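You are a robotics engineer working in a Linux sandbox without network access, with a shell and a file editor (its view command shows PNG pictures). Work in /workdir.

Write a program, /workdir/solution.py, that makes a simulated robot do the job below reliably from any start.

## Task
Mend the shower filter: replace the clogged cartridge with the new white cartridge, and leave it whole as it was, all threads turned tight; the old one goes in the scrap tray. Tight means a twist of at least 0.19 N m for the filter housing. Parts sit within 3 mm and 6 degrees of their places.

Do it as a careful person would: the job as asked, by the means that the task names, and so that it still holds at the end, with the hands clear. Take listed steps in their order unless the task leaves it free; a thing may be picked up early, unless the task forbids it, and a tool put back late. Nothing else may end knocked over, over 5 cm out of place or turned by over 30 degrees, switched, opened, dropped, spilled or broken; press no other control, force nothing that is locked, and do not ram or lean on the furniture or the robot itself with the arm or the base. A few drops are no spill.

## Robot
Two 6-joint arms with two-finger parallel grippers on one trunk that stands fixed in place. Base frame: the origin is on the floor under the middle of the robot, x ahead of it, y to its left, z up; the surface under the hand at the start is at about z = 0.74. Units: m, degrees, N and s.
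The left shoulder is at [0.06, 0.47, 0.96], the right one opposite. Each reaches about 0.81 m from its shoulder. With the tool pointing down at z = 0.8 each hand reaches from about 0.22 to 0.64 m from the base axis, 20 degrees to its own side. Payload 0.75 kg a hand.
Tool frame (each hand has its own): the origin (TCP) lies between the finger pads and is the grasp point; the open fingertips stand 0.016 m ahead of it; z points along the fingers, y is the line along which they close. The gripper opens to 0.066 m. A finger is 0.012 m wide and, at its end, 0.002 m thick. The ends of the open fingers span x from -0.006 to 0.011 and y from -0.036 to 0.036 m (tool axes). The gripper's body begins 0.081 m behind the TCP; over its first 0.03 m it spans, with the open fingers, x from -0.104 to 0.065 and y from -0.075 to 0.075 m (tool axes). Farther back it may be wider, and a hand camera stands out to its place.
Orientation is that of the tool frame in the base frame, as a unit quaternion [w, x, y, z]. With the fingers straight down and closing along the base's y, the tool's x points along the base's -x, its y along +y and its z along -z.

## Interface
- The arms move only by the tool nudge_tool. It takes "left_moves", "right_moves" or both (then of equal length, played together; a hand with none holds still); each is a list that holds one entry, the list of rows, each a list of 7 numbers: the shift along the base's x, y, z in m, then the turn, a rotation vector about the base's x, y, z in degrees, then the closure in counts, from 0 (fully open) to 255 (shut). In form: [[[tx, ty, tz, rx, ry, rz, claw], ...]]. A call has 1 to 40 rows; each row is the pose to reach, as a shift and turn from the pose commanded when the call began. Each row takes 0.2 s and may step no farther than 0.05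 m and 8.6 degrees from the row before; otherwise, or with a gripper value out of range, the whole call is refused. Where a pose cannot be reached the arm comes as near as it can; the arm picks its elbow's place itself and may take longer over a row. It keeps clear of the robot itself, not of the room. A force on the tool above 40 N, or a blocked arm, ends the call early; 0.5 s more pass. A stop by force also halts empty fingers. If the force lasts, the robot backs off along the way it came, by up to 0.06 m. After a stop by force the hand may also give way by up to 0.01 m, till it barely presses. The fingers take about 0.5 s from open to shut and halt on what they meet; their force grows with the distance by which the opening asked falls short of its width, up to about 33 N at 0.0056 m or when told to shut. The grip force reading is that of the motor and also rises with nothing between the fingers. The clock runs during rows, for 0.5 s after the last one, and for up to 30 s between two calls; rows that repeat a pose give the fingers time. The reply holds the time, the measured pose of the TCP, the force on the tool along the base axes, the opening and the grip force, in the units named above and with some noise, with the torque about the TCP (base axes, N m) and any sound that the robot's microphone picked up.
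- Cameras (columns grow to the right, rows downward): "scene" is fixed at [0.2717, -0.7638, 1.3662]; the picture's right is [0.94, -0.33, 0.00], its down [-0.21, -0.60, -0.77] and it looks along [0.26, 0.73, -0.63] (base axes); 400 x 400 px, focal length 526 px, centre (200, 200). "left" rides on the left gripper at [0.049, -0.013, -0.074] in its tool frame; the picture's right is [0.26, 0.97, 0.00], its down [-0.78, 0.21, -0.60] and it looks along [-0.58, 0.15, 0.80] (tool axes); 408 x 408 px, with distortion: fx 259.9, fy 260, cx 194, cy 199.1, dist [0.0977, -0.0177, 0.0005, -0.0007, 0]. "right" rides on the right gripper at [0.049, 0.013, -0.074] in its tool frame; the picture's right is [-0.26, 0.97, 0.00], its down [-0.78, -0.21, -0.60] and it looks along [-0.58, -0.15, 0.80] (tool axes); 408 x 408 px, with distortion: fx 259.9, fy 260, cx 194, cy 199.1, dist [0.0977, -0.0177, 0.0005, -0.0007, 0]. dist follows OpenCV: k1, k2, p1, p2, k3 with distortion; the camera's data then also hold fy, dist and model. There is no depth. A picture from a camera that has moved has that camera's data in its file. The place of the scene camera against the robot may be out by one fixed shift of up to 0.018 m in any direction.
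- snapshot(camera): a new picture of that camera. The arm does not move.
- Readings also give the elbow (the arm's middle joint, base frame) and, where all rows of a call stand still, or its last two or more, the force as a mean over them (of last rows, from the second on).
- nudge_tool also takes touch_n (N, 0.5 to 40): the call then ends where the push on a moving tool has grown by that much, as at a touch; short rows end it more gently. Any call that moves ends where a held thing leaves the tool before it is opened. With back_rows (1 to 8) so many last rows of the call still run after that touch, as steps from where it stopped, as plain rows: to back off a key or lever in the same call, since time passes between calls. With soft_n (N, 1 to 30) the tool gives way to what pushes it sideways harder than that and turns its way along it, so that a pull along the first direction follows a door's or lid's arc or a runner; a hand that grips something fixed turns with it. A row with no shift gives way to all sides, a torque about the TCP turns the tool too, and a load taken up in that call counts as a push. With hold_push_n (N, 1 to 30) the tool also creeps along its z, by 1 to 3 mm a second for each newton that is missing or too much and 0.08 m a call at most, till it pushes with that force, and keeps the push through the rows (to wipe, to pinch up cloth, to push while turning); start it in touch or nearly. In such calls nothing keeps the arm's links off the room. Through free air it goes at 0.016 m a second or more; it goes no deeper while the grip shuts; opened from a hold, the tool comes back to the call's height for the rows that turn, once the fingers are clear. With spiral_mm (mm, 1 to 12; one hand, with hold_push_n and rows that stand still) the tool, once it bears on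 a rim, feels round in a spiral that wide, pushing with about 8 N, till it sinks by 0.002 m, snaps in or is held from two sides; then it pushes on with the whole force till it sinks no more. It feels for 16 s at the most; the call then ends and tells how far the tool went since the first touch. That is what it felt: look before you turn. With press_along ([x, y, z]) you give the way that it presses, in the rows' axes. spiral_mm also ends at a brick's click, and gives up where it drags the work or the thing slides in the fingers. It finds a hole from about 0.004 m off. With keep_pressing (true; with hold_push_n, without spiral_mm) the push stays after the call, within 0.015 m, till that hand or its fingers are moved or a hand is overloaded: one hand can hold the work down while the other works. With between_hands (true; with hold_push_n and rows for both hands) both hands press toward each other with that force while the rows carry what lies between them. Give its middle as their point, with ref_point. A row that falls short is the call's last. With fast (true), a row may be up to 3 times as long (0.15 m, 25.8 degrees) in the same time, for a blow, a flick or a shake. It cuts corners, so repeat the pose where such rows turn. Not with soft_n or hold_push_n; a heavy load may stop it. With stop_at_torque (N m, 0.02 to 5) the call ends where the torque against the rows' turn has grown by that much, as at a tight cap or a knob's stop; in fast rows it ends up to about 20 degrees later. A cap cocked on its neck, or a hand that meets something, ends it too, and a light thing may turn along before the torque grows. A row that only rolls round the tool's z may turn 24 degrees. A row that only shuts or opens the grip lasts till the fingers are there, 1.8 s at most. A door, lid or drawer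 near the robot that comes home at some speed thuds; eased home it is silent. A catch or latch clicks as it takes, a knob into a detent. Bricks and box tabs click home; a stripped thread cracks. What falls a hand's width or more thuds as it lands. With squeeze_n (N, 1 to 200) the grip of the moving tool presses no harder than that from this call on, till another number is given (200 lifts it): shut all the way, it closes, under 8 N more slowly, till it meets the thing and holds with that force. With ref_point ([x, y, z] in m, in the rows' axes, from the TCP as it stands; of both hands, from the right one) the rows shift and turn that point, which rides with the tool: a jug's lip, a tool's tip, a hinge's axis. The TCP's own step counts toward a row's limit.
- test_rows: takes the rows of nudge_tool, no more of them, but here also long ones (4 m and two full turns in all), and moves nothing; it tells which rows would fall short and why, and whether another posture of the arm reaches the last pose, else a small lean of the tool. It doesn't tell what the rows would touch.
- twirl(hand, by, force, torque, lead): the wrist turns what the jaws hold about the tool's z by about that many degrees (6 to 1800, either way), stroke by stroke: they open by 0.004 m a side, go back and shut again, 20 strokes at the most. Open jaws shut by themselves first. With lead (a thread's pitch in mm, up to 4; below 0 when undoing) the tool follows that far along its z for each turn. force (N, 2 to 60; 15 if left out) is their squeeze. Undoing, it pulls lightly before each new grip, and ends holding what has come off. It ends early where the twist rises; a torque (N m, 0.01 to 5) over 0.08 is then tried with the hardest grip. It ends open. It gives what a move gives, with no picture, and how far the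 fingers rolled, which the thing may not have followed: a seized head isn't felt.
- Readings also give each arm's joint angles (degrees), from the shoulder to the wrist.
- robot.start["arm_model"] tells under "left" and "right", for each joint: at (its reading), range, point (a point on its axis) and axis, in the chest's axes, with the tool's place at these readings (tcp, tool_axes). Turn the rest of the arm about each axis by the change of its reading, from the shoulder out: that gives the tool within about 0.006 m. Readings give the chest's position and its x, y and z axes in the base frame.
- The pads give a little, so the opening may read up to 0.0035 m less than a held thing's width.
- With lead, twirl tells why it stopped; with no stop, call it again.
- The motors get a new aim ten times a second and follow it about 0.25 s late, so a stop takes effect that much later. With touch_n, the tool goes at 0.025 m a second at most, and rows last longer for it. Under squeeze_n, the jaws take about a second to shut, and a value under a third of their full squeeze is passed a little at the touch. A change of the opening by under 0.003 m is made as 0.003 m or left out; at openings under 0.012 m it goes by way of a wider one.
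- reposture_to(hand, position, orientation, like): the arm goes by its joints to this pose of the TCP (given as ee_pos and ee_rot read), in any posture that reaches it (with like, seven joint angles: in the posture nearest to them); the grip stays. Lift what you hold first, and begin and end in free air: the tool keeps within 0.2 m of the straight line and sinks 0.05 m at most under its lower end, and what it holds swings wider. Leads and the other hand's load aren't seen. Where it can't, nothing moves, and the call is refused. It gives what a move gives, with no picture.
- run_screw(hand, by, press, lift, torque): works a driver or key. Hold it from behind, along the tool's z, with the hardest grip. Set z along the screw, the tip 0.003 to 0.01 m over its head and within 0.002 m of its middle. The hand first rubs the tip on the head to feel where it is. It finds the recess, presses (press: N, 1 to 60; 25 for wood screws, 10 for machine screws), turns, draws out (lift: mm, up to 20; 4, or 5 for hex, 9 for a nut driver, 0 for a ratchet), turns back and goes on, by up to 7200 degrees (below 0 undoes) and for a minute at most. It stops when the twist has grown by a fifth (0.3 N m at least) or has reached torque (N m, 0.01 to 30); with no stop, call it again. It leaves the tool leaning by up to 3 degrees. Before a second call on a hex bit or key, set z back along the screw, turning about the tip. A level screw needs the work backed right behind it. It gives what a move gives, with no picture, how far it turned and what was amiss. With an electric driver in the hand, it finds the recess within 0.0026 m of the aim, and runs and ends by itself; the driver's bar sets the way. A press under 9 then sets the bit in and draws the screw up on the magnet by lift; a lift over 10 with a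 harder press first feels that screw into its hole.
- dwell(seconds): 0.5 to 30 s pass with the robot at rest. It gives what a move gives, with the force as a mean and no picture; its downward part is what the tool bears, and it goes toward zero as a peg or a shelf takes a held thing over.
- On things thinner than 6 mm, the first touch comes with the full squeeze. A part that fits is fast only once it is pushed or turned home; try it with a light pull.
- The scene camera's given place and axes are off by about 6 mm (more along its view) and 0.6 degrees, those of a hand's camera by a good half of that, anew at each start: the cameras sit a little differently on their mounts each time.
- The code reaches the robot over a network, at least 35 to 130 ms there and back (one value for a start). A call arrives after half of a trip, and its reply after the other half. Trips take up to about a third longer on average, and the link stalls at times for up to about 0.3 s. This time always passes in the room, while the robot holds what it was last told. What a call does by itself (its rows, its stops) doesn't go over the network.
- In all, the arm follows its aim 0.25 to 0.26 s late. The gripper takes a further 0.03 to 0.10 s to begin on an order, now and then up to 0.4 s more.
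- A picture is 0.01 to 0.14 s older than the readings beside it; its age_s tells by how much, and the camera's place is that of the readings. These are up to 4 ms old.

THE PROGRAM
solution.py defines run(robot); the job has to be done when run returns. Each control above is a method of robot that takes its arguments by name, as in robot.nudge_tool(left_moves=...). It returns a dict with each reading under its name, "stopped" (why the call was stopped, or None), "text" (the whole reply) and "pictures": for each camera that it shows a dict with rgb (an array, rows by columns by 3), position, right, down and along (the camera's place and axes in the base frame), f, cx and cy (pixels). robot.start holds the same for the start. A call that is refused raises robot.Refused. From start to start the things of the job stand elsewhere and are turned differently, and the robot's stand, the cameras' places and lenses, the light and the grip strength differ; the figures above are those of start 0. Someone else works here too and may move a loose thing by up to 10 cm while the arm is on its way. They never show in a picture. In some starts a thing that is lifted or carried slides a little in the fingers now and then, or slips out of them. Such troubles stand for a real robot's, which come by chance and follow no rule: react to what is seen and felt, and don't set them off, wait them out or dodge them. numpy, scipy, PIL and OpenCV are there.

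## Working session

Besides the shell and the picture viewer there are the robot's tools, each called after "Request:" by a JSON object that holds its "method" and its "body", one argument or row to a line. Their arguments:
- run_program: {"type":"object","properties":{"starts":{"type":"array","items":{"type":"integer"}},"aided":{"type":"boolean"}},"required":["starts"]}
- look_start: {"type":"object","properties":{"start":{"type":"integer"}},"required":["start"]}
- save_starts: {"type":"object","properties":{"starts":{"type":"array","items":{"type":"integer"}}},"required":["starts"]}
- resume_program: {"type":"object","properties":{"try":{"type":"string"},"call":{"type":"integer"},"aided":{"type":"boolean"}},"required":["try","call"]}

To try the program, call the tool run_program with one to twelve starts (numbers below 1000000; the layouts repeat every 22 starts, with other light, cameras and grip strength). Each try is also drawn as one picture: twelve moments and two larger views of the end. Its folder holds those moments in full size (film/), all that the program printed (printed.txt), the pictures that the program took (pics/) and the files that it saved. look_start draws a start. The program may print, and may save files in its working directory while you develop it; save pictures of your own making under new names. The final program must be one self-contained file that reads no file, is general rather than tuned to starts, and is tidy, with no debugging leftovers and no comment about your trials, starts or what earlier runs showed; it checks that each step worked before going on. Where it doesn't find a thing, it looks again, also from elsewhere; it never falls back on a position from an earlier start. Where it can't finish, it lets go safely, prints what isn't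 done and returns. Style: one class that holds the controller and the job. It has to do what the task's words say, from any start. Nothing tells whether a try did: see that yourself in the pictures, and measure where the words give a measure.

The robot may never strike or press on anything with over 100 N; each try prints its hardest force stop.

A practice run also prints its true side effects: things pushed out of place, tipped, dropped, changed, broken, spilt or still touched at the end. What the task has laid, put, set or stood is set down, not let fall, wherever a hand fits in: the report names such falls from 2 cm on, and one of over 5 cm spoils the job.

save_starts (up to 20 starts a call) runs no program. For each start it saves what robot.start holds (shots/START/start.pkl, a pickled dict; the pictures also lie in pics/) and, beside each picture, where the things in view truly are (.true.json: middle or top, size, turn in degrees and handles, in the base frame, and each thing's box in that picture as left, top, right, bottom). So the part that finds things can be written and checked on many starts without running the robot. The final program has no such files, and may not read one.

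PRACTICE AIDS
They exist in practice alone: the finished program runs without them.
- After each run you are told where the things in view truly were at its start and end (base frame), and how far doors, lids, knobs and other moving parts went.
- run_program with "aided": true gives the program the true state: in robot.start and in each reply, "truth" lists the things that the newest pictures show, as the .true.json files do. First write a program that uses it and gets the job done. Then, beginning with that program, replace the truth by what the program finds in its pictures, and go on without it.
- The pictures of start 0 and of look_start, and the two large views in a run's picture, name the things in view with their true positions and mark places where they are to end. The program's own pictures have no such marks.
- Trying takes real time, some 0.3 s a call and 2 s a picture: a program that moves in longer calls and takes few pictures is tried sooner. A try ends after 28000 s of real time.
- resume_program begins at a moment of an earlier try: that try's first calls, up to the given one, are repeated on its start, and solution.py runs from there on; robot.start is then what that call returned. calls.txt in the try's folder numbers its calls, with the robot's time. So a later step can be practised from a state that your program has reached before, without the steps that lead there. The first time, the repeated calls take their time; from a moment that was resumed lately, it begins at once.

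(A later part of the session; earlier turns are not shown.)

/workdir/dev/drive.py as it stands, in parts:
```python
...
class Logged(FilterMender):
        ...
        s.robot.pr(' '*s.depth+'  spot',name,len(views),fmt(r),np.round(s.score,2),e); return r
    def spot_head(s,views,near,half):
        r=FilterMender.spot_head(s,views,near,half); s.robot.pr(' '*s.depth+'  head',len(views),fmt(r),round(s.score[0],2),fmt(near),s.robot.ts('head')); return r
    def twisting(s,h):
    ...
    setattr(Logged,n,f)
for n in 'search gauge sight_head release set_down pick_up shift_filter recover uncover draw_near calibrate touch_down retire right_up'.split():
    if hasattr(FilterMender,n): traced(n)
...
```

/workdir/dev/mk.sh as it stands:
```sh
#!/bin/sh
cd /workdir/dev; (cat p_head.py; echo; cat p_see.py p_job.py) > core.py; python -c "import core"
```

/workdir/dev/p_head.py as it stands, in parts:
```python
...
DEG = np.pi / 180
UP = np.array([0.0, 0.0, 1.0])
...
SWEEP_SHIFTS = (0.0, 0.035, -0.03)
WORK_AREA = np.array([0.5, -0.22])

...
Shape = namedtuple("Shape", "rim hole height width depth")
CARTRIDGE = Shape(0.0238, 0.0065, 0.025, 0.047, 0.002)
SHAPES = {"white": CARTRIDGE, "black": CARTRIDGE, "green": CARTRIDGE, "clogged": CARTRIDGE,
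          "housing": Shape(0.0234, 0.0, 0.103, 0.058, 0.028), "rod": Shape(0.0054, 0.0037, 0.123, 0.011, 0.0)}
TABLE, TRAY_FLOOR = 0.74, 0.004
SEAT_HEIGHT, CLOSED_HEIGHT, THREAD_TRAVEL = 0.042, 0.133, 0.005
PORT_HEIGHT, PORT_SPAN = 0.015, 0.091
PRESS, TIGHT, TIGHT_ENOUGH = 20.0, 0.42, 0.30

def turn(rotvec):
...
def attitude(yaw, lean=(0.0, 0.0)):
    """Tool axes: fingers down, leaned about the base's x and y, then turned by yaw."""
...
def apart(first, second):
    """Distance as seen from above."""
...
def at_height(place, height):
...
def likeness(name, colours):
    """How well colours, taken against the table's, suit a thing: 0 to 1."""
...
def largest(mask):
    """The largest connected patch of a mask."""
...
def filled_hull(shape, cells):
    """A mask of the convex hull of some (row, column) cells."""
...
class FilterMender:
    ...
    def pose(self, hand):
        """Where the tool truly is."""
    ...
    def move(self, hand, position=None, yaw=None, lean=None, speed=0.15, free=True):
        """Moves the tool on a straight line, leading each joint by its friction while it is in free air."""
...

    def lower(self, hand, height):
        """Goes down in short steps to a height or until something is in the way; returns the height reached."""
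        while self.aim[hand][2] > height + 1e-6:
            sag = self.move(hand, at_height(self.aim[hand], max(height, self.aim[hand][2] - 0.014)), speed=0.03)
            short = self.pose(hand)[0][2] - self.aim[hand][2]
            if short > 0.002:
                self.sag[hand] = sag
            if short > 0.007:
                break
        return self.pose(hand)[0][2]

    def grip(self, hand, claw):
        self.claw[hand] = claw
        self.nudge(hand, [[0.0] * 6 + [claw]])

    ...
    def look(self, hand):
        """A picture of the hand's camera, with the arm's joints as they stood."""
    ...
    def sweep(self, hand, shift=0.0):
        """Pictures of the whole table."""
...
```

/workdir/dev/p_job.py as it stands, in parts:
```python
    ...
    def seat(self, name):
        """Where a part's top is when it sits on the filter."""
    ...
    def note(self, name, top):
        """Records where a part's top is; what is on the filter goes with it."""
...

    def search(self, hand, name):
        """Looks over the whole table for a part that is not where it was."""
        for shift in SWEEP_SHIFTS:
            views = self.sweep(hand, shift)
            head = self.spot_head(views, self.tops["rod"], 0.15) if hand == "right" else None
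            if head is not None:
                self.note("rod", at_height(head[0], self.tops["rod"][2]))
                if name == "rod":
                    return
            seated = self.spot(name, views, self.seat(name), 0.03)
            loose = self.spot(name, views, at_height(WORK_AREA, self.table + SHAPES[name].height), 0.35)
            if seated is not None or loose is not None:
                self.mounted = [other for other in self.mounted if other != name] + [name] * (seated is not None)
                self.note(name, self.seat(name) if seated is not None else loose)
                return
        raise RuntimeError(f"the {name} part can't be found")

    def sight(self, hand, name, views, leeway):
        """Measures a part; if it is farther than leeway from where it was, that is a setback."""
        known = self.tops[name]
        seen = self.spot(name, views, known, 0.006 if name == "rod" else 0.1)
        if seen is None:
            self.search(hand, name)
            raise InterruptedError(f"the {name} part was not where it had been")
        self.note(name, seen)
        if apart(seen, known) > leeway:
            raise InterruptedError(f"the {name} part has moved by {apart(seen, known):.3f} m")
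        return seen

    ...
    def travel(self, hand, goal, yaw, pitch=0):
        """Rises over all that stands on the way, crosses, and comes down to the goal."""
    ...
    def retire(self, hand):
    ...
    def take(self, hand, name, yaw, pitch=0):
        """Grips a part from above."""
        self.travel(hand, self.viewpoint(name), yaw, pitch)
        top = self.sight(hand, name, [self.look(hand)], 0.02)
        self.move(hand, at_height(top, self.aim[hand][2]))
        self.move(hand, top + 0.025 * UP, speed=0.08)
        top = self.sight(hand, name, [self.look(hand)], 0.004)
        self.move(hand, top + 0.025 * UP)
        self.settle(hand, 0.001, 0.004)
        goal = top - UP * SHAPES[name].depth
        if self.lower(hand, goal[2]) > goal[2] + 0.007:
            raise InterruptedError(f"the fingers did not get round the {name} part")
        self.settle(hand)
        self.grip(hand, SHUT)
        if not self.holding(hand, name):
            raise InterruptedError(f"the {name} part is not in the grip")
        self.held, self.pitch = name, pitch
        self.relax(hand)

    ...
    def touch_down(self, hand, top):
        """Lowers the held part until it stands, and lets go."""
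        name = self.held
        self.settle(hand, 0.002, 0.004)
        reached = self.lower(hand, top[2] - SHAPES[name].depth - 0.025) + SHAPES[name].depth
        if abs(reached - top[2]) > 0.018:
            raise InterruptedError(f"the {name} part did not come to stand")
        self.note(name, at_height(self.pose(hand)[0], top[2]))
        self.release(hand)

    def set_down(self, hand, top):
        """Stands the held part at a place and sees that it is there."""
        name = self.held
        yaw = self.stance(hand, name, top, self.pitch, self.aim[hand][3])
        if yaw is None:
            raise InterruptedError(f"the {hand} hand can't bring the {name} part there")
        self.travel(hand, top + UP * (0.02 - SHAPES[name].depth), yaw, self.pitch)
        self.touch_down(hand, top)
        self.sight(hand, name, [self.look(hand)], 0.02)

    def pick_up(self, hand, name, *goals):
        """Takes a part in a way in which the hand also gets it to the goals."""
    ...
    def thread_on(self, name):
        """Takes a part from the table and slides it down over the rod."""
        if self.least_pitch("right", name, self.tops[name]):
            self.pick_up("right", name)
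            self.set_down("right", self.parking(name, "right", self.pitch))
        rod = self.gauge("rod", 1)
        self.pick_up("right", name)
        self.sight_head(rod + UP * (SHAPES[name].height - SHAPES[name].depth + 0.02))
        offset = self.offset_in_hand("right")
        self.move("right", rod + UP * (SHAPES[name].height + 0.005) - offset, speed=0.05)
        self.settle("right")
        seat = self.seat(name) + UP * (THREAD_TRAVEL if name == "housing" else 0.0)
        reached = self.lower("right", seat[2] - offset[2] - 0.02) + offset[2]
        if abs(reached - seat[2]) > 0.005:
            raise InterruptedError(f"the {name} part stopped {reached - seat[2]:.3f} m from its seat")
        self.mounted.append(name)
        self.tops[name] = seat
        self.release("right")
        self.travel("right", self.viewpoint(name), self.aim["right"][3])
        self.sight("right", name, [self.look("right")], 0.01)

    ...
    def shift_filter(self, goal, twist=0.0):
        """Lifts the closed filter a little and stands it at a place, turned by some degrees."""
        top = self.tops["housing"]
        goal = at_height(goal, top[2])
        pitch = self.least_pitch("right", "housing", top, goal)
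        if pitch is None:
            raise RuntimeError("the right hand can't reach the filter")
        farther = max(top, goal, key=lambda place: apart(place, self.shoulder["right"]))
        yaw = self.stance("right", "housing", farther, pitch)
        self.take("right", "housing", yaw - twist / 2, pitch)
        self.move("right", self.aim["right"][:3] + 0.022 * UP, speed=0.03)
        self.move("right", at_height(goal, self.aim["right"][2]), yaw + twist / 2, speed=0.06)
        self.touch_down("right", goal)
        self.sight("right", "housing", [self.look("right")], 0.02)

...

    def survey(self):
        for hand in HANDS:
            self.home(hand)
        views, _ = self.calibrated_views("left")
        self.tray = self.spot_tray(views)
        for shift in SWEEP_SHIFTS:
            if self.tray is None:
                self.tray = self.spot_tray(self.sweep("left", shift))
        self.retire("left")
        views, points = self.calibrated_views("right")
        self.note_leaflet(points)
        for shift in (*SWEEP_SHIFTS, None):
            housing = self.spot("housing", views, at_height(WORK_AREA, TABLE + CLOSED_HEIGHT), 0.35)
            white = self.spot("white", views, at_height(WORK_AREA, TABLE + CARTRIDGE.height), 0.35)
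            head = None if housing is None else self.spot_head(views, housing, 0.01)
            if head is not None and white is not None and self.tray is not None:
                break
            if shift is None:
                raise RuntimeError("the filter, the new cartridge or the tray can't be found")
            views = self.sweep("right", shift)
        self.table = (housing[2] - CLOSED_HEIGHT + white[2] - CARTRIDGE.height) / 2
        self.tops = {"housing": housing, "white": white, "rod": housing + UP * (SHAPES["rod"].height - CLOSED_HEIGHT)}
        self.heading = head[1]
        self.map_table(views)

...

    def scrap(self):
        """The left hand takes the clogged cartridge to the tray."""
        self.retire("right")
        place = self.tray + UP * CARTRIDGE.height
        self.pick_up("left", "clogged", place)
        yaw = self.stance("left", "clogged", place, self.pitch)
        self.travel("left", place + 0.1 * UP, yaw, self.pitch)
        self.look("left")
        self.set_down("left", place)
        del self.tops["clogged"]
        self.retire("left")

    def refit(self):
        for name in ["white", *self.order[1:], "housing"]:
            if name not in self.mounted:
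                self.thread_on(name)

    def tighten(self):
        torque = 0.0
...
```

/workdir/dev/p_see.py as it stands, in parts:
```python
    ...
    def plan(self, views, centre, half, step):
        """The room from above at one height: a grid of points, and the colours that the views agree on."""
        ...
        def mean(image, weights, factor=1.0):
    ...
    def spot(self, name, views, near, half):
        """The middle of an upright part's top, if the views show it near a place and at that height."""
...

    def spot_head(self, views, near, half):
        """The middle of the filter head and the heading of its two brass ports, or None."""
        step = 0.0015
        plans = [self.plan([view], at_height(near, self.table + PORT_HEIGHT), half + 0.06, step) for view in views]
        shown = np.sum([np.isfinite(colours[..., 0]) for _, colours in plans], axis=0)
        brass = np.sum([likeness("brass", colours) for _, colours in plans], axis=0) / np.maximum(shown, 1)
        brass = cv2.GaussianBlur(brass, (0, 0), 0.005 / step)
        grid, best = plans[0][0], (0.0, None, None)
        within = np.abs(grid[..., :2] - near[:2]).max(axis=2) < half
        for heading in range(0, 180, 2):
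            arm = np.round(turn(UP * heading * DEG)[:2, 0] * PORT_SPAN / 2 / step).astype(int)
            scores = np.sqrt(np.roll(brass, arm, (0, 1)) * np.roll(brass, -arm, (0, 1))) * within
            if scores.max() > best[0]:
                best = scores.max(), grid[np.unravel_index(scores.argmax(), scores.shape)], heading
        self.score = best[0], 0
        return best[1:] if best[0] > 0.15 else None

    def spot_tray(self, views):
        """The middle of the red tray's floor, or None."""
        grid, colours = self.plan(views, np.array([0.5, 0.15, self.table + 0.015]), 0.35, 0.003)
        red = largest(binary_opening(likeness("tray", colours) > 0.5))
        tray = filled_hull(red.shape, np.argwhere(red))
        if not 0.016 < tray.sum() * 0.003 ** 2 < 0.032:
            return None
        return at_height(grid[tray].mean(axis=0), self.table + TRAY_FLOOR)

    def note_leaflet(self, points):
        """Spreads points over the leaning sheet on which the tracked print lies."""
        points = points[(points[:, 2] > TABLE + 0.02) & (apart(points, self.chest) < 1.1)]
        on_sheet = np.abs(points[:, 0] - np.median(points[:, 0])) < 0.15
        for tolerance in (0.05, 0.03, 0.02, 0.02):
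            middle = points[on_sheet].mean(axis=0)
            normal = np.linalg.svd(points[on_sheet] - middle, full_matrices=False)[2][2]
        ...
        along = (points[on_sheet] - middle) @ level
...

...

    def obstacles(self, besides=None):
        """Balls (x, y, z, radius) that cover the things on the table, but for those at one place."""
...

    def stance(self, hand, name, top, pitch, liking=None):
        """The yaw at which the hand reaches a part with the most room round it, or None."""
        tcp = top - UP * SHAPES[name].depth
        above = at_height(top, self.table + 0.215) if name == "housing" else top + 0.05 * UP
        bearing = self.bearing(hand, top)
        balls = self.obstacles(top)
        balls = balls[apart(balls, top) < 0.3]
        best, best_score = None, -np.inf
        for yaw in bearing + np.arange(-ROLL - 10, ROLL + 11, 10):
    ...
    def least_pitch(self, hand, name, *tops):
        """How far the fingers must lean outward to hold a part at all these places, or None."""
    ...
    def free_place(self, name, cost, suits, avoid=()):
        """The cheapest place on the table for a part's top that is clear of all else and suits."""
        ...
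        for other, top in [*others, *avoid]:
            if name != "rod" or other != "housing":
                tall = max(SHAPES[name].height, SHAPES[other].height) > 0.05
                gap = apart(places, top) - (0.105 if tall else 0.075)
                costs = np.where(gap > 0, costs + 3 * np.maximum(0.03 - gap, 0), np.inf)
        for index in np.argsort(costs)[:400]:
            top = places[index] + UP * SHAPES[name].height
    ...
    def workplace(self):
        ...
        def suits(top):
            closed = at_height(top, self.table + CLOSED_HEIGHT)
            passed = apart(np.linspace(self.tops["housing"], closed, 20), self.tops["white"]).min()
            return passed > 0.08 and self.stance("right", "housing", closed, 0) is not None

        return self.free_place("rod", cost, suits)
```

View /workdir/dev/v.png

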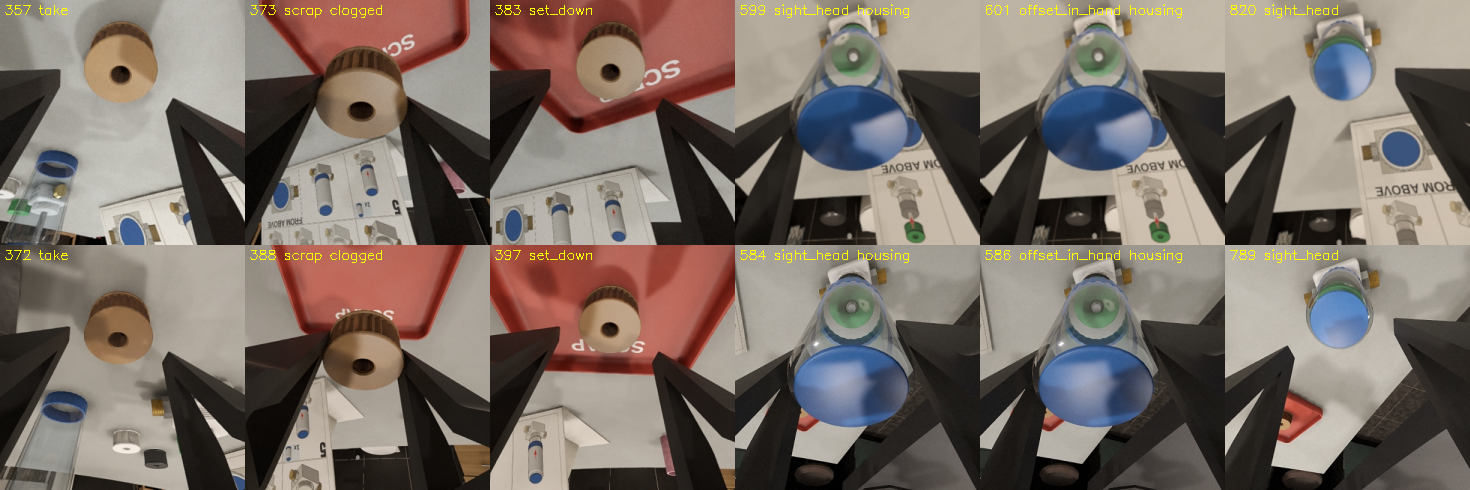

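```bash
cd /workdir/dev; python - <<'EOF'
def edit(p,*pairs):
    s=open(p).read()
    for a,b in pairs:
        assert s.count(a)==1,(p,s.count(a),a)
        s=s.replace(a,b)
    open(p,'w').write(s)
def between(p,a,b,new):
    s=open(p).read(); i=s.index(a); j=s.index(b,i+1); open(p,'w').write(s[:i]+new+s[j:])
open('ed.py','w').write('''def edit(p,*pairs):
    s=open(p).read()
    for a,b in pairs:
        assert s.count(a)==1,(p,s.count(a),a)
        s=s.replace(a,b)
    open(p,'w').write(s)
def between(p,a,b,new):
    s=open(p).read(); i=s.index(a); j=s.index(b,i+1); open(p,'w').write(s[:i]+new+s[j:])
''')
between('p_head.py','    def lower(','    def grip(','''    def lower(self, hand, height, step=0.005):
        """Goes down step by step to a height; tells whether something bore the tool before that."""
        while self.aim[hand][2] > height + 1e-6:
            sag = self.move(hand, at_height(self.aim[hand], max(height, self.aim[hand][2] - step)), speed=0.04)
            bearing = self.reading[hand + "_contact_force"][2]
            if bearing > TOUCH / 2:
                self.sag[hand] = sag
            if bearing > TOUCH:
                return True
        return False

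''')
edit('p_head.py',("PRESS, TIGHT, TIGHT_ENOUGH = 20.0, 0.42, 0.30","\n# Forces (N) that tell of a touch and that hold the head down; torques (N m) aimed at and accepted.\nTOUCH, PRESS = 8.0, 20.0\nTIGHT, TIGHT_ENOUGH = 0.42, 0.30"),
('''"rod": Shape(0.0054, 0.0037, 0.123, 0.011, 0.0)}''','''"rod": Shape(0.0054, 0.0037, 0.123, 0.011, 0.0),
          "filter": Shape(0.0234, 0.0, 0.133, 0.058, 0.028)}'''))
between('p_see.py','    def spot_tray(','    def note_leaflet','''    def tray_depths(self, views):
        """A grid over the table, and how far within the outline of the red tray each of its points lies."""
        step = 0.003
        grid, colours = self.plan(views, at_height(TRAY_AREA, self.table + 0.015), 0.4, step)
        red = largest(binary_opening(likeness("tray", colours) > 0.5))
        return grid.reshape(-1, 3), step * distance_transform_edt(filled_hull(red.shape, np.argwhere(red))).ravel()

    def spot_tray(self, views):
        """The place in the middle of the tray for a cartridge's top, or None."""
        points, depths = self.tray_depths(views)
        if depths.max() < 0.05:
            return None
        middle = points[depths > depths.max() - 0.01].mean(axis=0)
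        return at_height(middle, self.table + TRAY_FLOOR + CARTRIDGE.height)

    def within_tray(self, view, place):
        points, depths = self.tray_depths([view])
        return depths[apart(points, place).argmin()] > CARTRIDGE.rim + 0.005

''')
edit('p_head.py',("WORK_AREA = np.array([0.5, -0.22])","WORK_AREA, TRAY_AREA = np.array([0.5, -0.22]), np.array([0.5, 0.15])"))
between('p_see.py','    def obstacles(','    def stance(','''    def obstacles(self, name, place):
        """Balls (x, y, z, radius) that cover what is in the way of handling a part at a place."""
        balls = [[*point, 0.015] for point in self.leaflet]
        handled = self.tops["rod"] if name == "filter" else place
        for other, top in self.tops.items():
            if other != name and apart(top, handled) > 0.03:
                radius = SHAPES[other].width / 2 + 0.003
                heights = np.arange(top[2] - radius / 2, top[2] - SHAPES[other].height, -0.012)
                balls += [[*top[:2], z, radius] for z in heights]
                if other == "rod":
                    balls.append([*top[:2], self.table, 0.055])
        return np.array([ball for ball in balls if apart(ball, place) < 0.3]).reshape(-1, 4)

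''')
edit('p_see.py',('''        balls = self.obstacles(top)
        balls = balls[apart(balls, top) < 0.3]
''','''        balls = self.obstacles(name, top)
'''),
('''            if name != "rod" or other != "housing":
                tall = max(SHAPES[name].height, SHAPES[other].height) > 0.05
                gap = apart(places, top) - (0.105 if tall else 0.075)
                costs = np.where(gap > 0, costs + 3 * np.maximum(0.03 - gap, 0), np.inf)
''','''            if (name, other) != ("filter", "rod"):
                tall = max(SHAPES[name].height, SHAPES[other].height) > 0.05
                gap = apart(places, top) - (0.105 if tall else 0.075)
                costs = np.where(gap > 0, costs + 3 * np.maximum(0.03 - gap, 0), np.inf)
'''),
('''            closed = at_height(top, self.table + CLOSED_HEIGHT)
            passed = apart(np.linspace(self.tops["housing"], closed, 20), self.tops["white"]).min()
            return passed > 0.08 and self.stance("right", "housing", closed, 0) is not None

        return self.free_place("rod", cost, suits)''','''            passed = apart(np.linspace(self.tops["rod"], top, 20), self.tops["white"]).min()
            return passed > 0.08 and self.stance("right", "filter", top, 0) is not None

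        return self.free_place("filter", cost, suits)'''),
('''if name == "housing" else top + 0.05 * UP''','''if name == "housing" else top + 0.05 * UP'''),
('''    def spot_head(self, views, near, half):''','''    def spot_head(self, views, near, half, least=0.15):'''),
("best[0] > 0.15 else","best[0] > least else"))
between('p_job.py','    def search(','    def sight(','''    def lookouts(self, hand, place):
        """Ever wider sets of views: from round a place, then of the whole table."""
        bearing, views = self.bearing(hand, place), []
        for roll in (-100, -35, 35, 100):
            behind = turn(UP * (bearing + roll) * DEG) @ [-0.05, 0, 0]
            self.travel(hand, at_height(place + behind, self.table + 0.24), bearing + roll)
            views.append(self.look(hand))
        yield views
        for shift in SWEEP_SHIFTS:
            yield self.sweep(hand, shift)

    def search(self, hand, name):
        """Finds a part that is not where it was, on the filter or on the table."""
        for views in self.lookouts(hand, self.tops[name]):
            if name == "rod":
                head = self.spot_head(views, self.tops[name], 0.15)
                if head is not None:
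                    return self.note(name, at_height(head[0], self.tops[name][2]))
                continue
            seated = self.spot(name, views, self.seat(name), 0.15)
            loose = self.spot(name, views, at_height(self.tops[name], self.table + SHAPES[name].height), 0.35)
            if seated is not None or loose is not None:
                self.mounted = [other for other in self.mounted if other != name] + [name] * (seated is not None)
                return self.note(name, loose if seated is None else seated)
        raise RuntimeError(f"the {name} part can't be found")

''')
edit('p_job.py',('''        self.note(name, seen)
        if apart(seen, known) > leeway:''','''        self.note(name, at_height(seen, known[2]) if name == "rod" else seen)
        if apart(seen, known) > leeway:'''),
('''{apart(seen, known):.3f} m")
        return seen''','''{apart(seen, known):.3f} m")
        return self.tops[name]'''),
('''        goal = top - UP * SHAPES[name].depth
        if self.lower(hand, goal[2]) > goal[2] + 0.007:
''','''        if self.lower(hand, top[2] - SHAPES[name].depth, 0.027):
'''),
('''        reached = self.lower(hand, top[2] - SHAPES[name].depth - 0.025) + SHAPES[name].depth
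        if abs(reached - top[2]) > 0.018:
''','''        height = top[2] - SHAPES[name].depth
        if not self.lower(hand, height - 0.03) or abs(self.pose(hand)[0][2] - height) > 0.018:
'''),
('''        reached = self.lower("right", seat[2] - offset[2] - 0.02) + offset[2]
        if abs(reached - seat[2]) > 0.005:
            raise InterruptedError(f"the {name} part stopped {reached - seat[2]:.3f} m from its seat")
''','''        self.lower("right", seat[2] - offset[2] - 0.02)
        short = self.pose("right")[0][2] + offset[2] - seat[2]
        if abs(short) > 0.005:
            raise InterruptedError(f"the {name} part stopped {short:.3f} m from its seat")
'''),
('''least_pitch("right", "housing", top, goal)''','''least_pitch("right", "filter", top, goal)'''),
('''self.stance("right", "housing", farther, pitch)''','''self.stance("right", "filter", farther, pitch)'''),
('''self.spot_head(views, housing, 0.01)''','''self.spot_head(views, housing, 0.004, 0.03)'''),
('''        self.tray = self.spot_tray(views)
        for shift in SWEEP_SHIFTS:
            if self.tray is None:
                self.tray = self.spot_tray(self.sweep("left", shift))
''','''        self.find_tray(views)
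'''),
(" and self.tray is not None:",":"),("the filter, the new cartridge or the tray can't","the filter or the new cartridge can't"),
('''    def survey(self):''','''    def find_tray(self, views=None):
        self.tray = self.spot_tray(views) if views else None
        for shift in SWEEP_SHIFTS:
            if self.tray is None:
                self.tray = self.spot_tray(self.sweep("left", shift))
        if self.tray is None:
            raise RuntimeError("the scrap tray can't be found")

    def survey(self):'''))
between('p_job.py','    def scrap(','    def refit(','''    def scrap(self):
        """The left hand takes the clogged cartridge to the tray."""
        self.retire("right")
        if self.tray is None:
            self.find_tray()
        place, self.tray = self.tray, None
        self.pick_up("left", "clogged", place)
        yaw = self.stance("left", "clogged", place, self.pitch)
        self.travel("left", place - 0.1 * attitude(yaw, (0, -self.pitch))[:, 2], yaw, self.pitch)
        if not self.within_tray(self.look("left"), place):
            raise InterruptedError("the scrap tray has moved")
        self.set_down("left", place)
        if not self.within_tray(self.look("left"), self.tops["clogged"]):
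            raise InterruptedError("the clogged cartridge is not in the tray")
        del self.tops["clogged"]
        self.retire("left")

''')
edit('p_job.py',('''        self.travel(hand, top + UP * (0.02 - SHAPES[name].depth), yaw, self.pitch)''','''        self.travel(hand, top + UP * (0.015 - SHAPES[name].depth), yaw, self.pitch)'''))
edit('drive.py',("def spot_head(s,views,near,half):","def spot_head(s,views,near,half,*a):"),("FilterMender.spot_head(s,views,near,half)","FilterMender.spot_head(s,views,near,half,*a)"),("retire right_up","within_tray find_tray right_up"))
EOF
./mk.sh; python -c "import drive"
```

```text
(no output)
```

Request:
{"method": "run_program", "body": {
  "starts": [23,24,26,27,28,29,30,31,32,33,34,35],
  "aided": true
}}

```text
start 23: the program ran to its end; ended at 563 s after 415 calls; force stops 0; side effects: none; picture: runs/020_start23/film.png
truly, at the start (base frame, m): filter head middle [0.542, -0.334, 0.801], turned -88.0 degrees; white cartridge middle [0.65, -0.29, 0.752], turned -78.0 degrees; black cartridge middle [0.542, -0.334, 0.819], turned -88.0 degrees; green cartridge middle [0.542, -0.334, 0.844], turned -88.0 degrees; filter housing middle [0.542, -0.334, 0.821], turned -88.0 degrees; clogged cartridge middle [0.542, -0.334, 0.794], turned -88.0 degrees; scrap top [0.523, 0.235, 0.744], turned -88.0 degrees; scrap tray middle [0.523, 0.235, 0.751], turned -88.0 degrees
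truly, at the end (base frame, m): filter head middle [0.539, -0.335, 0.801], turned -86.0 degrees; white cartridge middle [0.65, -0.29, 0.752], turned -78.0 degrees; black cartridge middle [0.56, -0.587, 0.752], turned 104.0 degrees; green cartridge middle [0.517, -0.201, 0.752], turned -41.0 degrees; filter housing middle [0.512, -0.468, 0.791], turned 125.0 degrees; clogged cartridge middle [0.539, -0.334, 0.794], turned -86.0 degrees; scrap top [0.523, 0.235, 0.744], turned -88.0 degrees; scrap tray middle [0.523, 0.235, 0.751], turned -88.0 degrees
310 Setback: the clogged part was not where it had been
325 Setback: the clogged part was not where it had been
340 Setback: the clogged part was not where it had been
355 Setback: the clogged part was not where it had been
370 Setback: the clogged part was not where it had been
385 Setback: the clogged part was not where it had been
400 Setback: the clogged part was not where it had been
415 Setback: the clogged part was not where it had been
415 Stopped: too many setbacks. Not done: taking the clogged cartridge out, scrapping the clogged cartridge, putting the filter together, tightening the housing, putting the filter back in its place.
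calls 415 t 563.1

start 24: the program ran to its end; ended at 1101 s after 812 calls; force stops 0; side effects: none; picture: runs/020_start24/film.png
truly, at the start (base frame, m): filter head middle [0.537, -0.212, 0.801], turned -81.0 degrees; white cartridge middle [0.409, -0.337, 0.752], turned -105.0 degrees; black cartridge middle [0.537, -0.212, 0.819], turned -81.0 degrees; green cartridge middle [0.537, -0.212, 0.844], turned -81.0 degrees; filter housing middle [0.537, -0.212, 0.821], turned -81.0 degrees; clogged cartridge middle [0.537, -0.212, 0.794], turned -81.0 degrees; scrap top [0.44, 0.152, 0.744], turned -92.0 degrees; scrap tray middle [0.44, 0.152, 0.751], turned -92.0 degrees; leaflet middle [0.738, -0.106, 0.873], turned -86.0 degrees
truly, at the end (base frame, m): filter head middle [0.529, -0.214, 0.801], turned -81.0 degrees; white cartridge middle [0.528, -0.215, 0.794], turned -98.0 degrees; filter housing middle [0.529, -0.214, 0.821], turned -88.0 degrees; clogged cartridge middle [0.438, 0.155, 0.756], turned -65.0 degrees; scrap top [0.44, 0.152, 0.744], turned -92.0 degrees; scrap tray middle [0.44, 0.152, 0.751], turned -92.0 degrees
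truly, parts that move: dehumidifier key slides from 0 (shut) to 3 (open) mm: -0 at the start, -0 to -0 on the way, -0 at the end
812 The filter is mended.
calls 812 t 1100.6

start 26: the program ran to its end; ended at 596 s after 429 calls; force stops 7, the hardest at 41 N; side effects: sf scrap was pushed out of place; picture: runs/020_start26/film.png
truly, at the start (base frame, m): filter head middle [0.436, -0.196, 0.801], turned -95.0 degrees; white cartridge middle [0.454, -0.315, 0.752], turned -102.0 degrees; black cartridge middle [0.436, -0.196, 0.819], turned -95.0 degrees; green cartridge middle [0.436, -0.196, 0.844], turned -95.0 degrees; filter housing middle [0.436, -0.196, 0.821], turned -95.0 degrees; clogged cartridge middle [0.436, -0.196, 0.794], turned -95.0 degrees; scrap top [0.484, 0.211, 0.744], turned -70.0 degrees; scrap tray middle [0.484, 0.211, 0.751], turned -70.0 degrees
truly, at the end (base frame, m): filter head middle [0.422, -0.195, 0.801], turned -78.0 degrees; white cartridge middle [0.454, -0.315, 0.752], turned -102.0 degrees; black cartridge middle [0.348, -0.312, 0.752], turned -67.0 degrees; green cartridge middle [0.538, -0.255, 0.752], turned -111.0 degrees; filter housing middle [0.337, -0.101, 0.791], turned 108.0 degrees; clogged cartridge middle [0.512, -0.008, 0.752], turned -73.0 degrees; scrap top [0.549, 0.132, 0.744], turned -71.0 degrees; scrap tray middle [0.549, 0.132, 0.751], turned -71.0 degrees
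344 Setback: the clogged part was not where it had been
411 Setback: stopped in row 8 (left hand): the force on the tool passed its limit at 41 N (the readings are from after the stop); the commanded pose is now the measured one
412 Setback: stopped in row 8 (left hand): the force on the tool passed its limit at 40 N (the readings are from after the stop); the commanded pose is now the measured one
413 Setback: stopped in row 4 (left hand): the force on the tool passed its limit at 40 N (the readings are from after the stop); the commanded pose is now the measured one
417 Setback: stopped in row 4 (left hand): the force on the tool passed its limit at 40 N (the readings are from after the stop); the commanded pose is now the measured one
421 Setback: stopped in row 4 (left hand): the force on the tool passed its limit at 40 N (the readings are from after the stop); the commanded pose is now the measured one
425 Setback: stopped in row 5 (left hand): the force on the tool passed its limit at 40 N (the readings are from after the stop); the commanded pose is now the measured one
429 Setback: stopped in row 4 (left hand): the force on the tool passed its limit at 40 N (the readings are from after the stop) (hand on the robot's body); the commanded pose is now the measured one
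429 Stopped: too many setbacks. Not done: scrapping the clogged cartridge, putting the filter together, tightening the housing, putting the filter back in its place.
calls 429 t 595.5

start 27: the program ran to its end; ended at 1285 s after 941 calls; force stops 0; side effects: none; picture: runs/020_start27/film.png
truly, at the start (base frame, m): filter head middle [0.505, -0.288, 0.801], turned -87.0 degrees; white cartridge middle [0.369, -0.389, 0.752], turned -106.0 degrees; black cartridge middle [0.505, -0.288, 0.819], turned -87.0 degrees; green cartridge middle [0.505, -0.288, 0.844], turned -87.0 degrees; filter housing middle [0.505, -0.288, 0.821], turned -87.0 degrees; clogged cartridge middle [0.505, -0.288, 0.794], turned -87.0 degrees; scrap top [0.379, 0.098, 0.744], turned -99.0 degrees; scrap tray middle [0.379, 0.098, 0.751], turned -99.0 degrees; leaflet middle [0.671, -0.147, 0.873], turned -88.0 degrees
truly, at the end (base frame, m): filter head middle [0.495, -0.293, 0.801], turned -82.0 degrees; white cartridge middle [0.495, -0.293, 0.794], turned -112.0 degrees; black cartridge middle [0.495, -0.293, 0.819], turned -109.0 degrees; green cartridge middle [0.495, -0.293, 0.844], turned 121.0 degrees; filter housing middle [0.495, -0.293, 0.821], turned -91.0 degrees; clogged cartridge middle [0.376, 0.098, 0.756], turned -71.0 degrees; scrap top [0.379, 0.098, 0.744], turned -99.0 degrees; leaflet middle [0.671, -0.147, 0.873], turned -88.0 degrees; scrap tray middle [0.379, 0.098, 0.751], turned -99.0 degrees
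815 Setback: the housing part has moved by 0.058 m
833 Setback: the filter is not where it was measured
851 Setback: the filter is not where it was measured
869 Setback: the filter is not where it was measured
887 Setback: the filter is not where it was measured
905 Setback: the filter is not where it was measured
923 Setback: the filter is not where it was measured
941 Setback: the filter is not where it was measured
941 Stopped: too many setbacks. Not done: putting the filter back in its place.
calls 941 t 1284.4

start 28: the program ran to its end; ended at 1006 s after 722 calls; force stops 0; side effects: sf new is still touched; picture: runs/020_start28/film.png
truly, at the start (base frame, m): filter head middle [0.52, -0.274, 0.801], turned -68.0 degrees; white cartridge middle [0.426, -0.28, 0.752], turned -98.0 degrees; black cartridge middle [0.52, -0.274, 0.819], turned -68.0 degrees; green cartridge middle [0.52, -0.274, 0.844], turned -68.0 degrees; filter housing middle [0.52, -0.274, 0.821], turned -68.0 degrees; clogged cartridge middle [0.52, -0.274, 0.794], turned -68.0 degrees; scrap top [0.463, 0.157, 0.744], turned -56.0 degrees; scrap tray middle [0.463, 0.157, 0.751], turned -56.0 degrees
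truly, at the end (base frame, m): filter head middle [0.521, -0.273, 0.801], turned -66.0 degrees; white cartridge middle [0.52, -0.273, 0.895], turned 109.0 degrees; black cartridge middle [0.36, -0.366, 0.752], turned 151.0 degrees; green cartridge middle [0.431, -0.176, 0.752], turned 0.0 degrees; filter housing middle [0.494, -0.405, 0.791], turned 139.0 degrees; clogged cartridge middle [0.463, 0.156, 0.756], turned 146.0 degrees; scrap top [0.463, 0.157, 0.744], turned -56.0 degrees; leaflet middle [0.709, -0.029, 0.873], turned -91.0 degrees; scrap tray middle [0.463, 0.157, 0.751], turned -56.0 degrees
404 Setback: the white part has slid in the fingers
453 Setback: the white part has slid in the fingers
498 Setback: the white part has slid in the fingers
543 Setback: the white part has slid in the fingers
586 Setback: the white part has slid in the fingers
632 Setback: the white part has slid in the fingers
678 Setback: the white part has slid in the fingers
722 Setback: the white part has slid in the fingers
722 Stopped: too many setbacks. Not done: putting the filter together, tightening the housing, putting the filter back in its place.
calls 722 t 1005.5

start 29: the program ran to its end; ended at 950 s after 744 calls; force stops 0; side effects: sf worn is still touched; picture: runs/020_start29/film.png
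truly, at the start (base frame, m): filter head middle [0.508, -0.284, 0.801], turned -95.0 degrees; white cartridge middle [0.415, -0.37, 0.752], turned -105.0 degrees; black cartridge middle [0.508, -0.284, 0.819], turned -95.0 degrees; green cartridge middle [0.508, -0.284, 0.844], turned -95.0 degrees; filter housing middle [0.508, -0.284, 0.821], turned -95.0 degrees; clogged cartridge middle [0.508, -0.284, 0.794], turned -95.0 degrees; scrap top [0.422, 0.06, 0.744], turned -58.0 degrees; scrap tray middle [0.422, 0.06, 0.751], turned -58.0 degrees; leaflet middle [0.713, -0.184, 0.873], turned -93.0 degrees
truly, at the end (base frame, m): filter head middle [0.504, -0.286, 0.801], turned -93.0 degrees; white cartridge middle [0.415, -0.37, 0.752], turned -105.0 degrees; black cartridge middle [0.509, -0.425, 0.752], turned -112.0 degrees; green cartridge middle [0.367, -0.252, 0.752], turned 39.0 degrees; filter housing middle [0.472, -0.153, 0.791], turned 114.0 degrees; clogged cartridge middle [0.426, 0.059, 0.859], turned 58.0 degrees; scrap top [0.422, 0.06, 0.744], turned -58.0 degrees; scrap tray middle [0.422, 0.06, 0.751], turned -58.0 degrees; leaflet middle [0.713, -0.184, 0.873], turned -93.0 degrees
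346 Setback: the scrap tray has moved
402 Setback: the scrap tray has moved
458 Setback: the scrap tray has moved
515 Setback: the scrap tray has moved
572 Setback: the scrap tray has moved
632 Setback: the scrap tray has moved
689 Setback: the scrap tray has moved
744 Setback: the scrap tray has moved
744 Stopped: too many setbacks. Not done: scrapping the clogged cartridge, putting the filter together, tightening the housing, putting the filter back in its place.
calls 744 t 950.2

start 30: the program ran to its end; ended at 644 s after 490 calls; force stops 0; side effects: none; picture: runs/020_start30/film.png
truly, at the start (base frame, m): filter head middle [0.377, -0.223, 0.801], turned -47.0 degrees; white cartridge middle [0.355, -0.389, 0.752], turned -86.0 degrees; black cartridge middle [0.377, -0.223, 0.819], turned -47.0 degrees; green cartridge middle [0.377, -0.223, 0.844], turned -47.0 degrees; filter housing middle [0.377, -0.223, 0.821], turned -47.0 degrees; clogged cartridge middle [0.377, -0.223, 0.794], turned -47.0 degrees; scrap top [0.382, 0.056, 0.744], turned -87.0 degrees; scrap tray middle [0.382, 0.056, 0.751], turned -87.0 degrees; leaflet middle [0.611, -0.193, 0.873], turned -89.0 degrees
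truly, at the end (base frame, m): filter head middle [0.375, -0.226, 0.801], turned -45.0 degrees; white cartridge middle [0.355, -0.389, 0.752], turned -86.0 degrees; black cartridge middle [0.418, -0.107, 0.752], turned 1.0 degrees; green cartridge middle [0.273, -0.318, 0.752], turned 102.0 degrees; filter housing middle [0.262, -0.162, 0.791], turned 171.0 degrees; clogged cartridge middle [0.234, -0.009, 0.752], turned -53.0 degrees; scrap top [0.382, 0.056, 0.744], turned -87.0 degrees; scrap tray middle [0.382, 0.056, 0.751], turned -87.0 degrees; leaflet middle [0.611, -0.193, 0.873], turned -89.0 degrees
356 Setback: the scrap tray has moved
490 Stopped: the clogged part can't be found. Not done: scrapping the clogged cartridge, putting the filter together, tightening the housing, putting the filter back in its place.
calls 490 t 644.1

start 31: the program ran to its end; ended at 1040 s after 765 calls; force stops 0; side effects: none; picture: runs/020_start31/film.png
truly, at the start (base frame, m): filter head middle [0.498, -0.203, 0.801], turned -110.0 degrees; white cartridge middle [0.417, -0.311, 0.752], turned -86.0 degrees; black cartridge middle [0.498, -0.203, 0.819], turned -110.0 degrees; green cartridge middle [0.498, -0.203, 0.844], turned -110.0 degrees; filter housing middle [0.498, -0.203, 0.821], turned -110.0 degrees; clogged cartridge middle [0.498, -0.203, 0.794], turned -110.0 degrees; scrap top [0.392, 0.138, 0.744], turned -105.0 degrees; scrap tray middle [0.392, 0.138, 0.751], turned -105.0 degrees; leaflet middle [0.691, -0.112, 0.873], turned -96.0 degrees
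truly, at the end (base frame, m): filter head middle [0.498, -0.202, 0.801], turned -111.0 degrees; white cartridge middle [0.497, -0.202, 0.794], turned -152.0 degrees; black cartridge middle [0.498, -0.202, 0.819], turned -169.0 degrees; green cartridge middle [0.498, -0.201, 0.844], turned -84.0 degrees; filter housing middle [0.498, -0.202, 0.821], turned -140.0 degrees; clogged cartridge middle [0.395, 0.134, 0.756], turned -166.0 degrees; scrap top [0.392, 0.138, 0.744], turned -105.0 degrees; scrap tray middle [0.392, 0.138, 0.751], turned -105.0 degrees
765 The filter is mended.
calls 765 t 1040.0

start 32: the program ran to its end; ended at 777 s after 590 calls; force stops 2, the hardest at 52 N; side effects: sf scrap was pushed out of place; picture: runs/020_start32/film.png
truly, at the start (base frame, m): filter head middle [0.542, -0.157, 0.801], turned -150.0 degrees; white cartridge middle [0.454, -0.357, 0.752], turned -78.0 degrees; black cartridge middle [0.542, -0.157, 0.819], turned -150.0 degrees; green cartridge middle [0.542, -0.157, 0.844], turned -150.0 degrees; filter housing middle [0.542, -0.157, 0.821], turned -150.0 degrees; clogged cartridge middle [0.542, -0.157, 0.794], turned -150.0 degrees; scrap top [0.374, 0.09, 0.744], turned -97.0 degrees; scrap tray middle [0.374, 0.09, 0.751], turned -97.0 degrees
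truly, at the end (base frame, m): filter head middle [0.487, -0.182, 0.801], turned -146.0 degrees; white cartridge middle [0.454, -0.357, 0.752], turned -78.0 degrees; black cartridge middle [0.553, -0.408, 0.752], turned 57.0 degrees; green cartridge middle [0.553, -0.298, 0.752], turned 78.0 degrees; filter housing middle [0.365, -0.237, 0.791], turned 72.0 degrees; clogged cartridge middle [0.353, -0.067, 0.752], turned -146.0 degrees; scrap top [0.353, 0.215, 0.744], turned -125.0 degrees
362 Setback: the clogged part has moved by 0.006 m
412 Setback: stopped in row 7 (left hand): the force on the tool passed its limit at 52 N (the readings are from after the stop); the commanded pose is now the measured one
445 Setback: the clogged part has moved by 0.039 m
511 Setback: stopped in row 5 (left hand): the force on the tool passed its limit at 46 N (the readings are from after the stop); the commanded pose is now the measured one
590 Stopped: the scrap tray can't be found. Not done: scrapping the clogged cartridge, putting the filter together, tightening the housing, putting the filter back in its place.
calls 590 t 776.8

start 33: the program ran to its end; ended at 1226 s after 935 calls; force stops 0; side effects: none; picture: runs/020_start33/film.png
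truly, at the start (base frame, m): filter head middle [0.521, -0.104, 0.801], turned -52.0 degrees; white cartridge middle [0.484, -0.285, 0.752], turned -100.0 degrees; black cartridge middle [0.521, -0.104, 0.819], turned -52.0 degrees; green cartridge middle [0.521, -0.104, 0.844], turned -52.0 degrees; filter housing middle [0.521, -0.104, 0.821], turned -52.0 degrees; clogged cartridge middle [0.521, -0.104, 0.794], turned -52.0 degrees; scrap top [0.536, 0.272, 0.744], turned -124.0 degrees; scrap tray middle [0.536, 0.272, 0.751], turned -124.0 degrees
truly, at the end (base frame, m): filter head middle [0.463, -0.147, 0.801], turned -51.0 degrees; filter housing middle [0.463, -0.147, 0.821], turned -15.0 degrees; clogged cartridge middle [0.539, 0.271, 0.756], turned -12.0 degrees; scrap top [0.536, 0.272, 0.744], turned -124.0 degrees; scrap tray middle [0.536, 0.272, 0.751], turned -124.0 degrees
84 Setback: stopped in row 3 (right hand): the arm was blocked; the commanded pose is now the measured one
106 Setback: the housing part was not where it had been
935 The filter is mended.
calls 935 t 1226.3

start 34: the program ran to its end; ended at 1087 s after 844 calls; force stops 0; side effects: none; picture: runs/020_start34/film.png
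truly, at the start (base frame, m): filter head middle [0.487, -0.096, 0.801], turned -134.0 degrees; white cartridge middle [0.467, -0.346, 0.752], turned -102.0 degrees; black cartridge middle [0.487, -0.096, 0.819], turned -134.0 degrees; green cartridge middle [0.487, -0.096, 0.844], turned -134.0 degrees; filter housing middle [0.487, -0.096, 0.821], turned -134.0 degrees; clogged cartridge middle [0.487, -0.096, 0.794], turned -134.0 degrees; scrap top [0.467, 0.209, 0.744], turned -81.0 degrees; scrap tray middle [0.467, 0.209, 0.751], turned -81.0 degrees
truly, at the end (base frame, m): filter head middle [0.49, -0.095, 0.801], turned -135.0 degrees; white cartridge middle [0.49, -0.095, 0.794], turned -176.0 degrees; black cartridge middle [0.49, -0.095, 0.819], turned 11.0 degrees; green cartridge middle [0.49, -0.095, 0.844], turned 141.0 degrees; filter housing middle [0.49, -0.095, 0.821], turned 152.0 degrees; clogged cartridge middle [0.469, 0.21, 0.756], turned -89.0 degrees; scrap top [0.467, 0.209, 0.744], turned -81.0 degrees; scrap tray middle [0.467, 0.209, 0.751], turned -81.0 degrees
844 The filter is mended.
calls 844 t 1086.7

start 35: the program ran to its end; ended at 533 s after 420 calls; force stops 7, the hardest at 47 N; side effects: none; picture: runs/020_start35/film.png
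truly, at the start (base frame, m): filter head middle [0.415, -0.182, 0.801], turned -78.0 degrees; white cartridge middle [0.445, -0.411, 0.752], turned -119.0 degrees; black cartridge middle [0.415, -0.182, 0.819], turned -78.0 degrees; green cartridge middle [0.415, -0.182, 0.844], turned -78.0 degrees; filter housing middle [0.415, -0.182, 0.821], turned -78.0 degrees; clogged cartridge middle [0.415, -0.182, 0.794], turned -78.0 degrees; scrap top [0.384, 0.033, 0.744], turned -67.0 degrees; scrap tray middle [0.384, 0.033, 0.751], turned -67.0 degrees
truly, at the end (base frame, m): filter head middle [0.413, -0.183, 0.801], turned -76.0 degrees; white cartridge middle [0.445, -0.411, 0.752], turned -119.0 degrees; black cartridge middle [0.419, -0.319, 0.752], turned -143.0 degrees; green cartridge middle [0.512, -0.279, 0.752], turned -113.0 degrees; filter housing middle [0.31, -0.268, 0.791], turned 136.0 degrees; clogged cartridge middle [0.291, -0.022, 0.752], turned -80.0 degrees; scrap top [0.384, 0.033, 0.744], turned -67.0 degrees; scrap tray middle [0.384, 0.033, 0.751], turned -67.0 degrees
343 Setback: the clogged part was not where it had been
389 Setback: stopped in row 8 (left hand): the force on the tool passed its limit at 47 N (the readings are from after the stop); the commanded pose is now the measured one
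396 Setback: stopped in row 9 (left hand): the force on the tool passed its limit at 40 N (the readings are from after the stop); the commanded pose is now the measured one
400 Setback: stopped in row 7 (left hand): the force on the tool passed its limit at 40 N (the readings are from after the stop); the commanded pose is now the measured one
404 Setback: stopped in row 5 (left hand): the force on the tool passed its limit at 41 N (the readings are from after the stop); the commanded pose is now the measured one
408 Setback: stopped in row 6 (left hand): the force on the tool passed its limit at 40 N (the readings are from after the stop); the commanded pose is now the measured one
414 Setback: stopped in row 3 (left hand): the force on the tool passed its limit at 40 N (the readings are from after the stop); the commanded pose is now the measured one
420 Setback: stopped in row 2 (left hand): the force on the tool passed its limit at 40 N (the readings are from after the stop); the commanded pose is now the measured one
420 Stopped: too many setbacks. Not done: scrapping the clogged cartridge, putting the filter together, tightening the housing, putting the filter back in its place.
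calls 420 t 533.0
```

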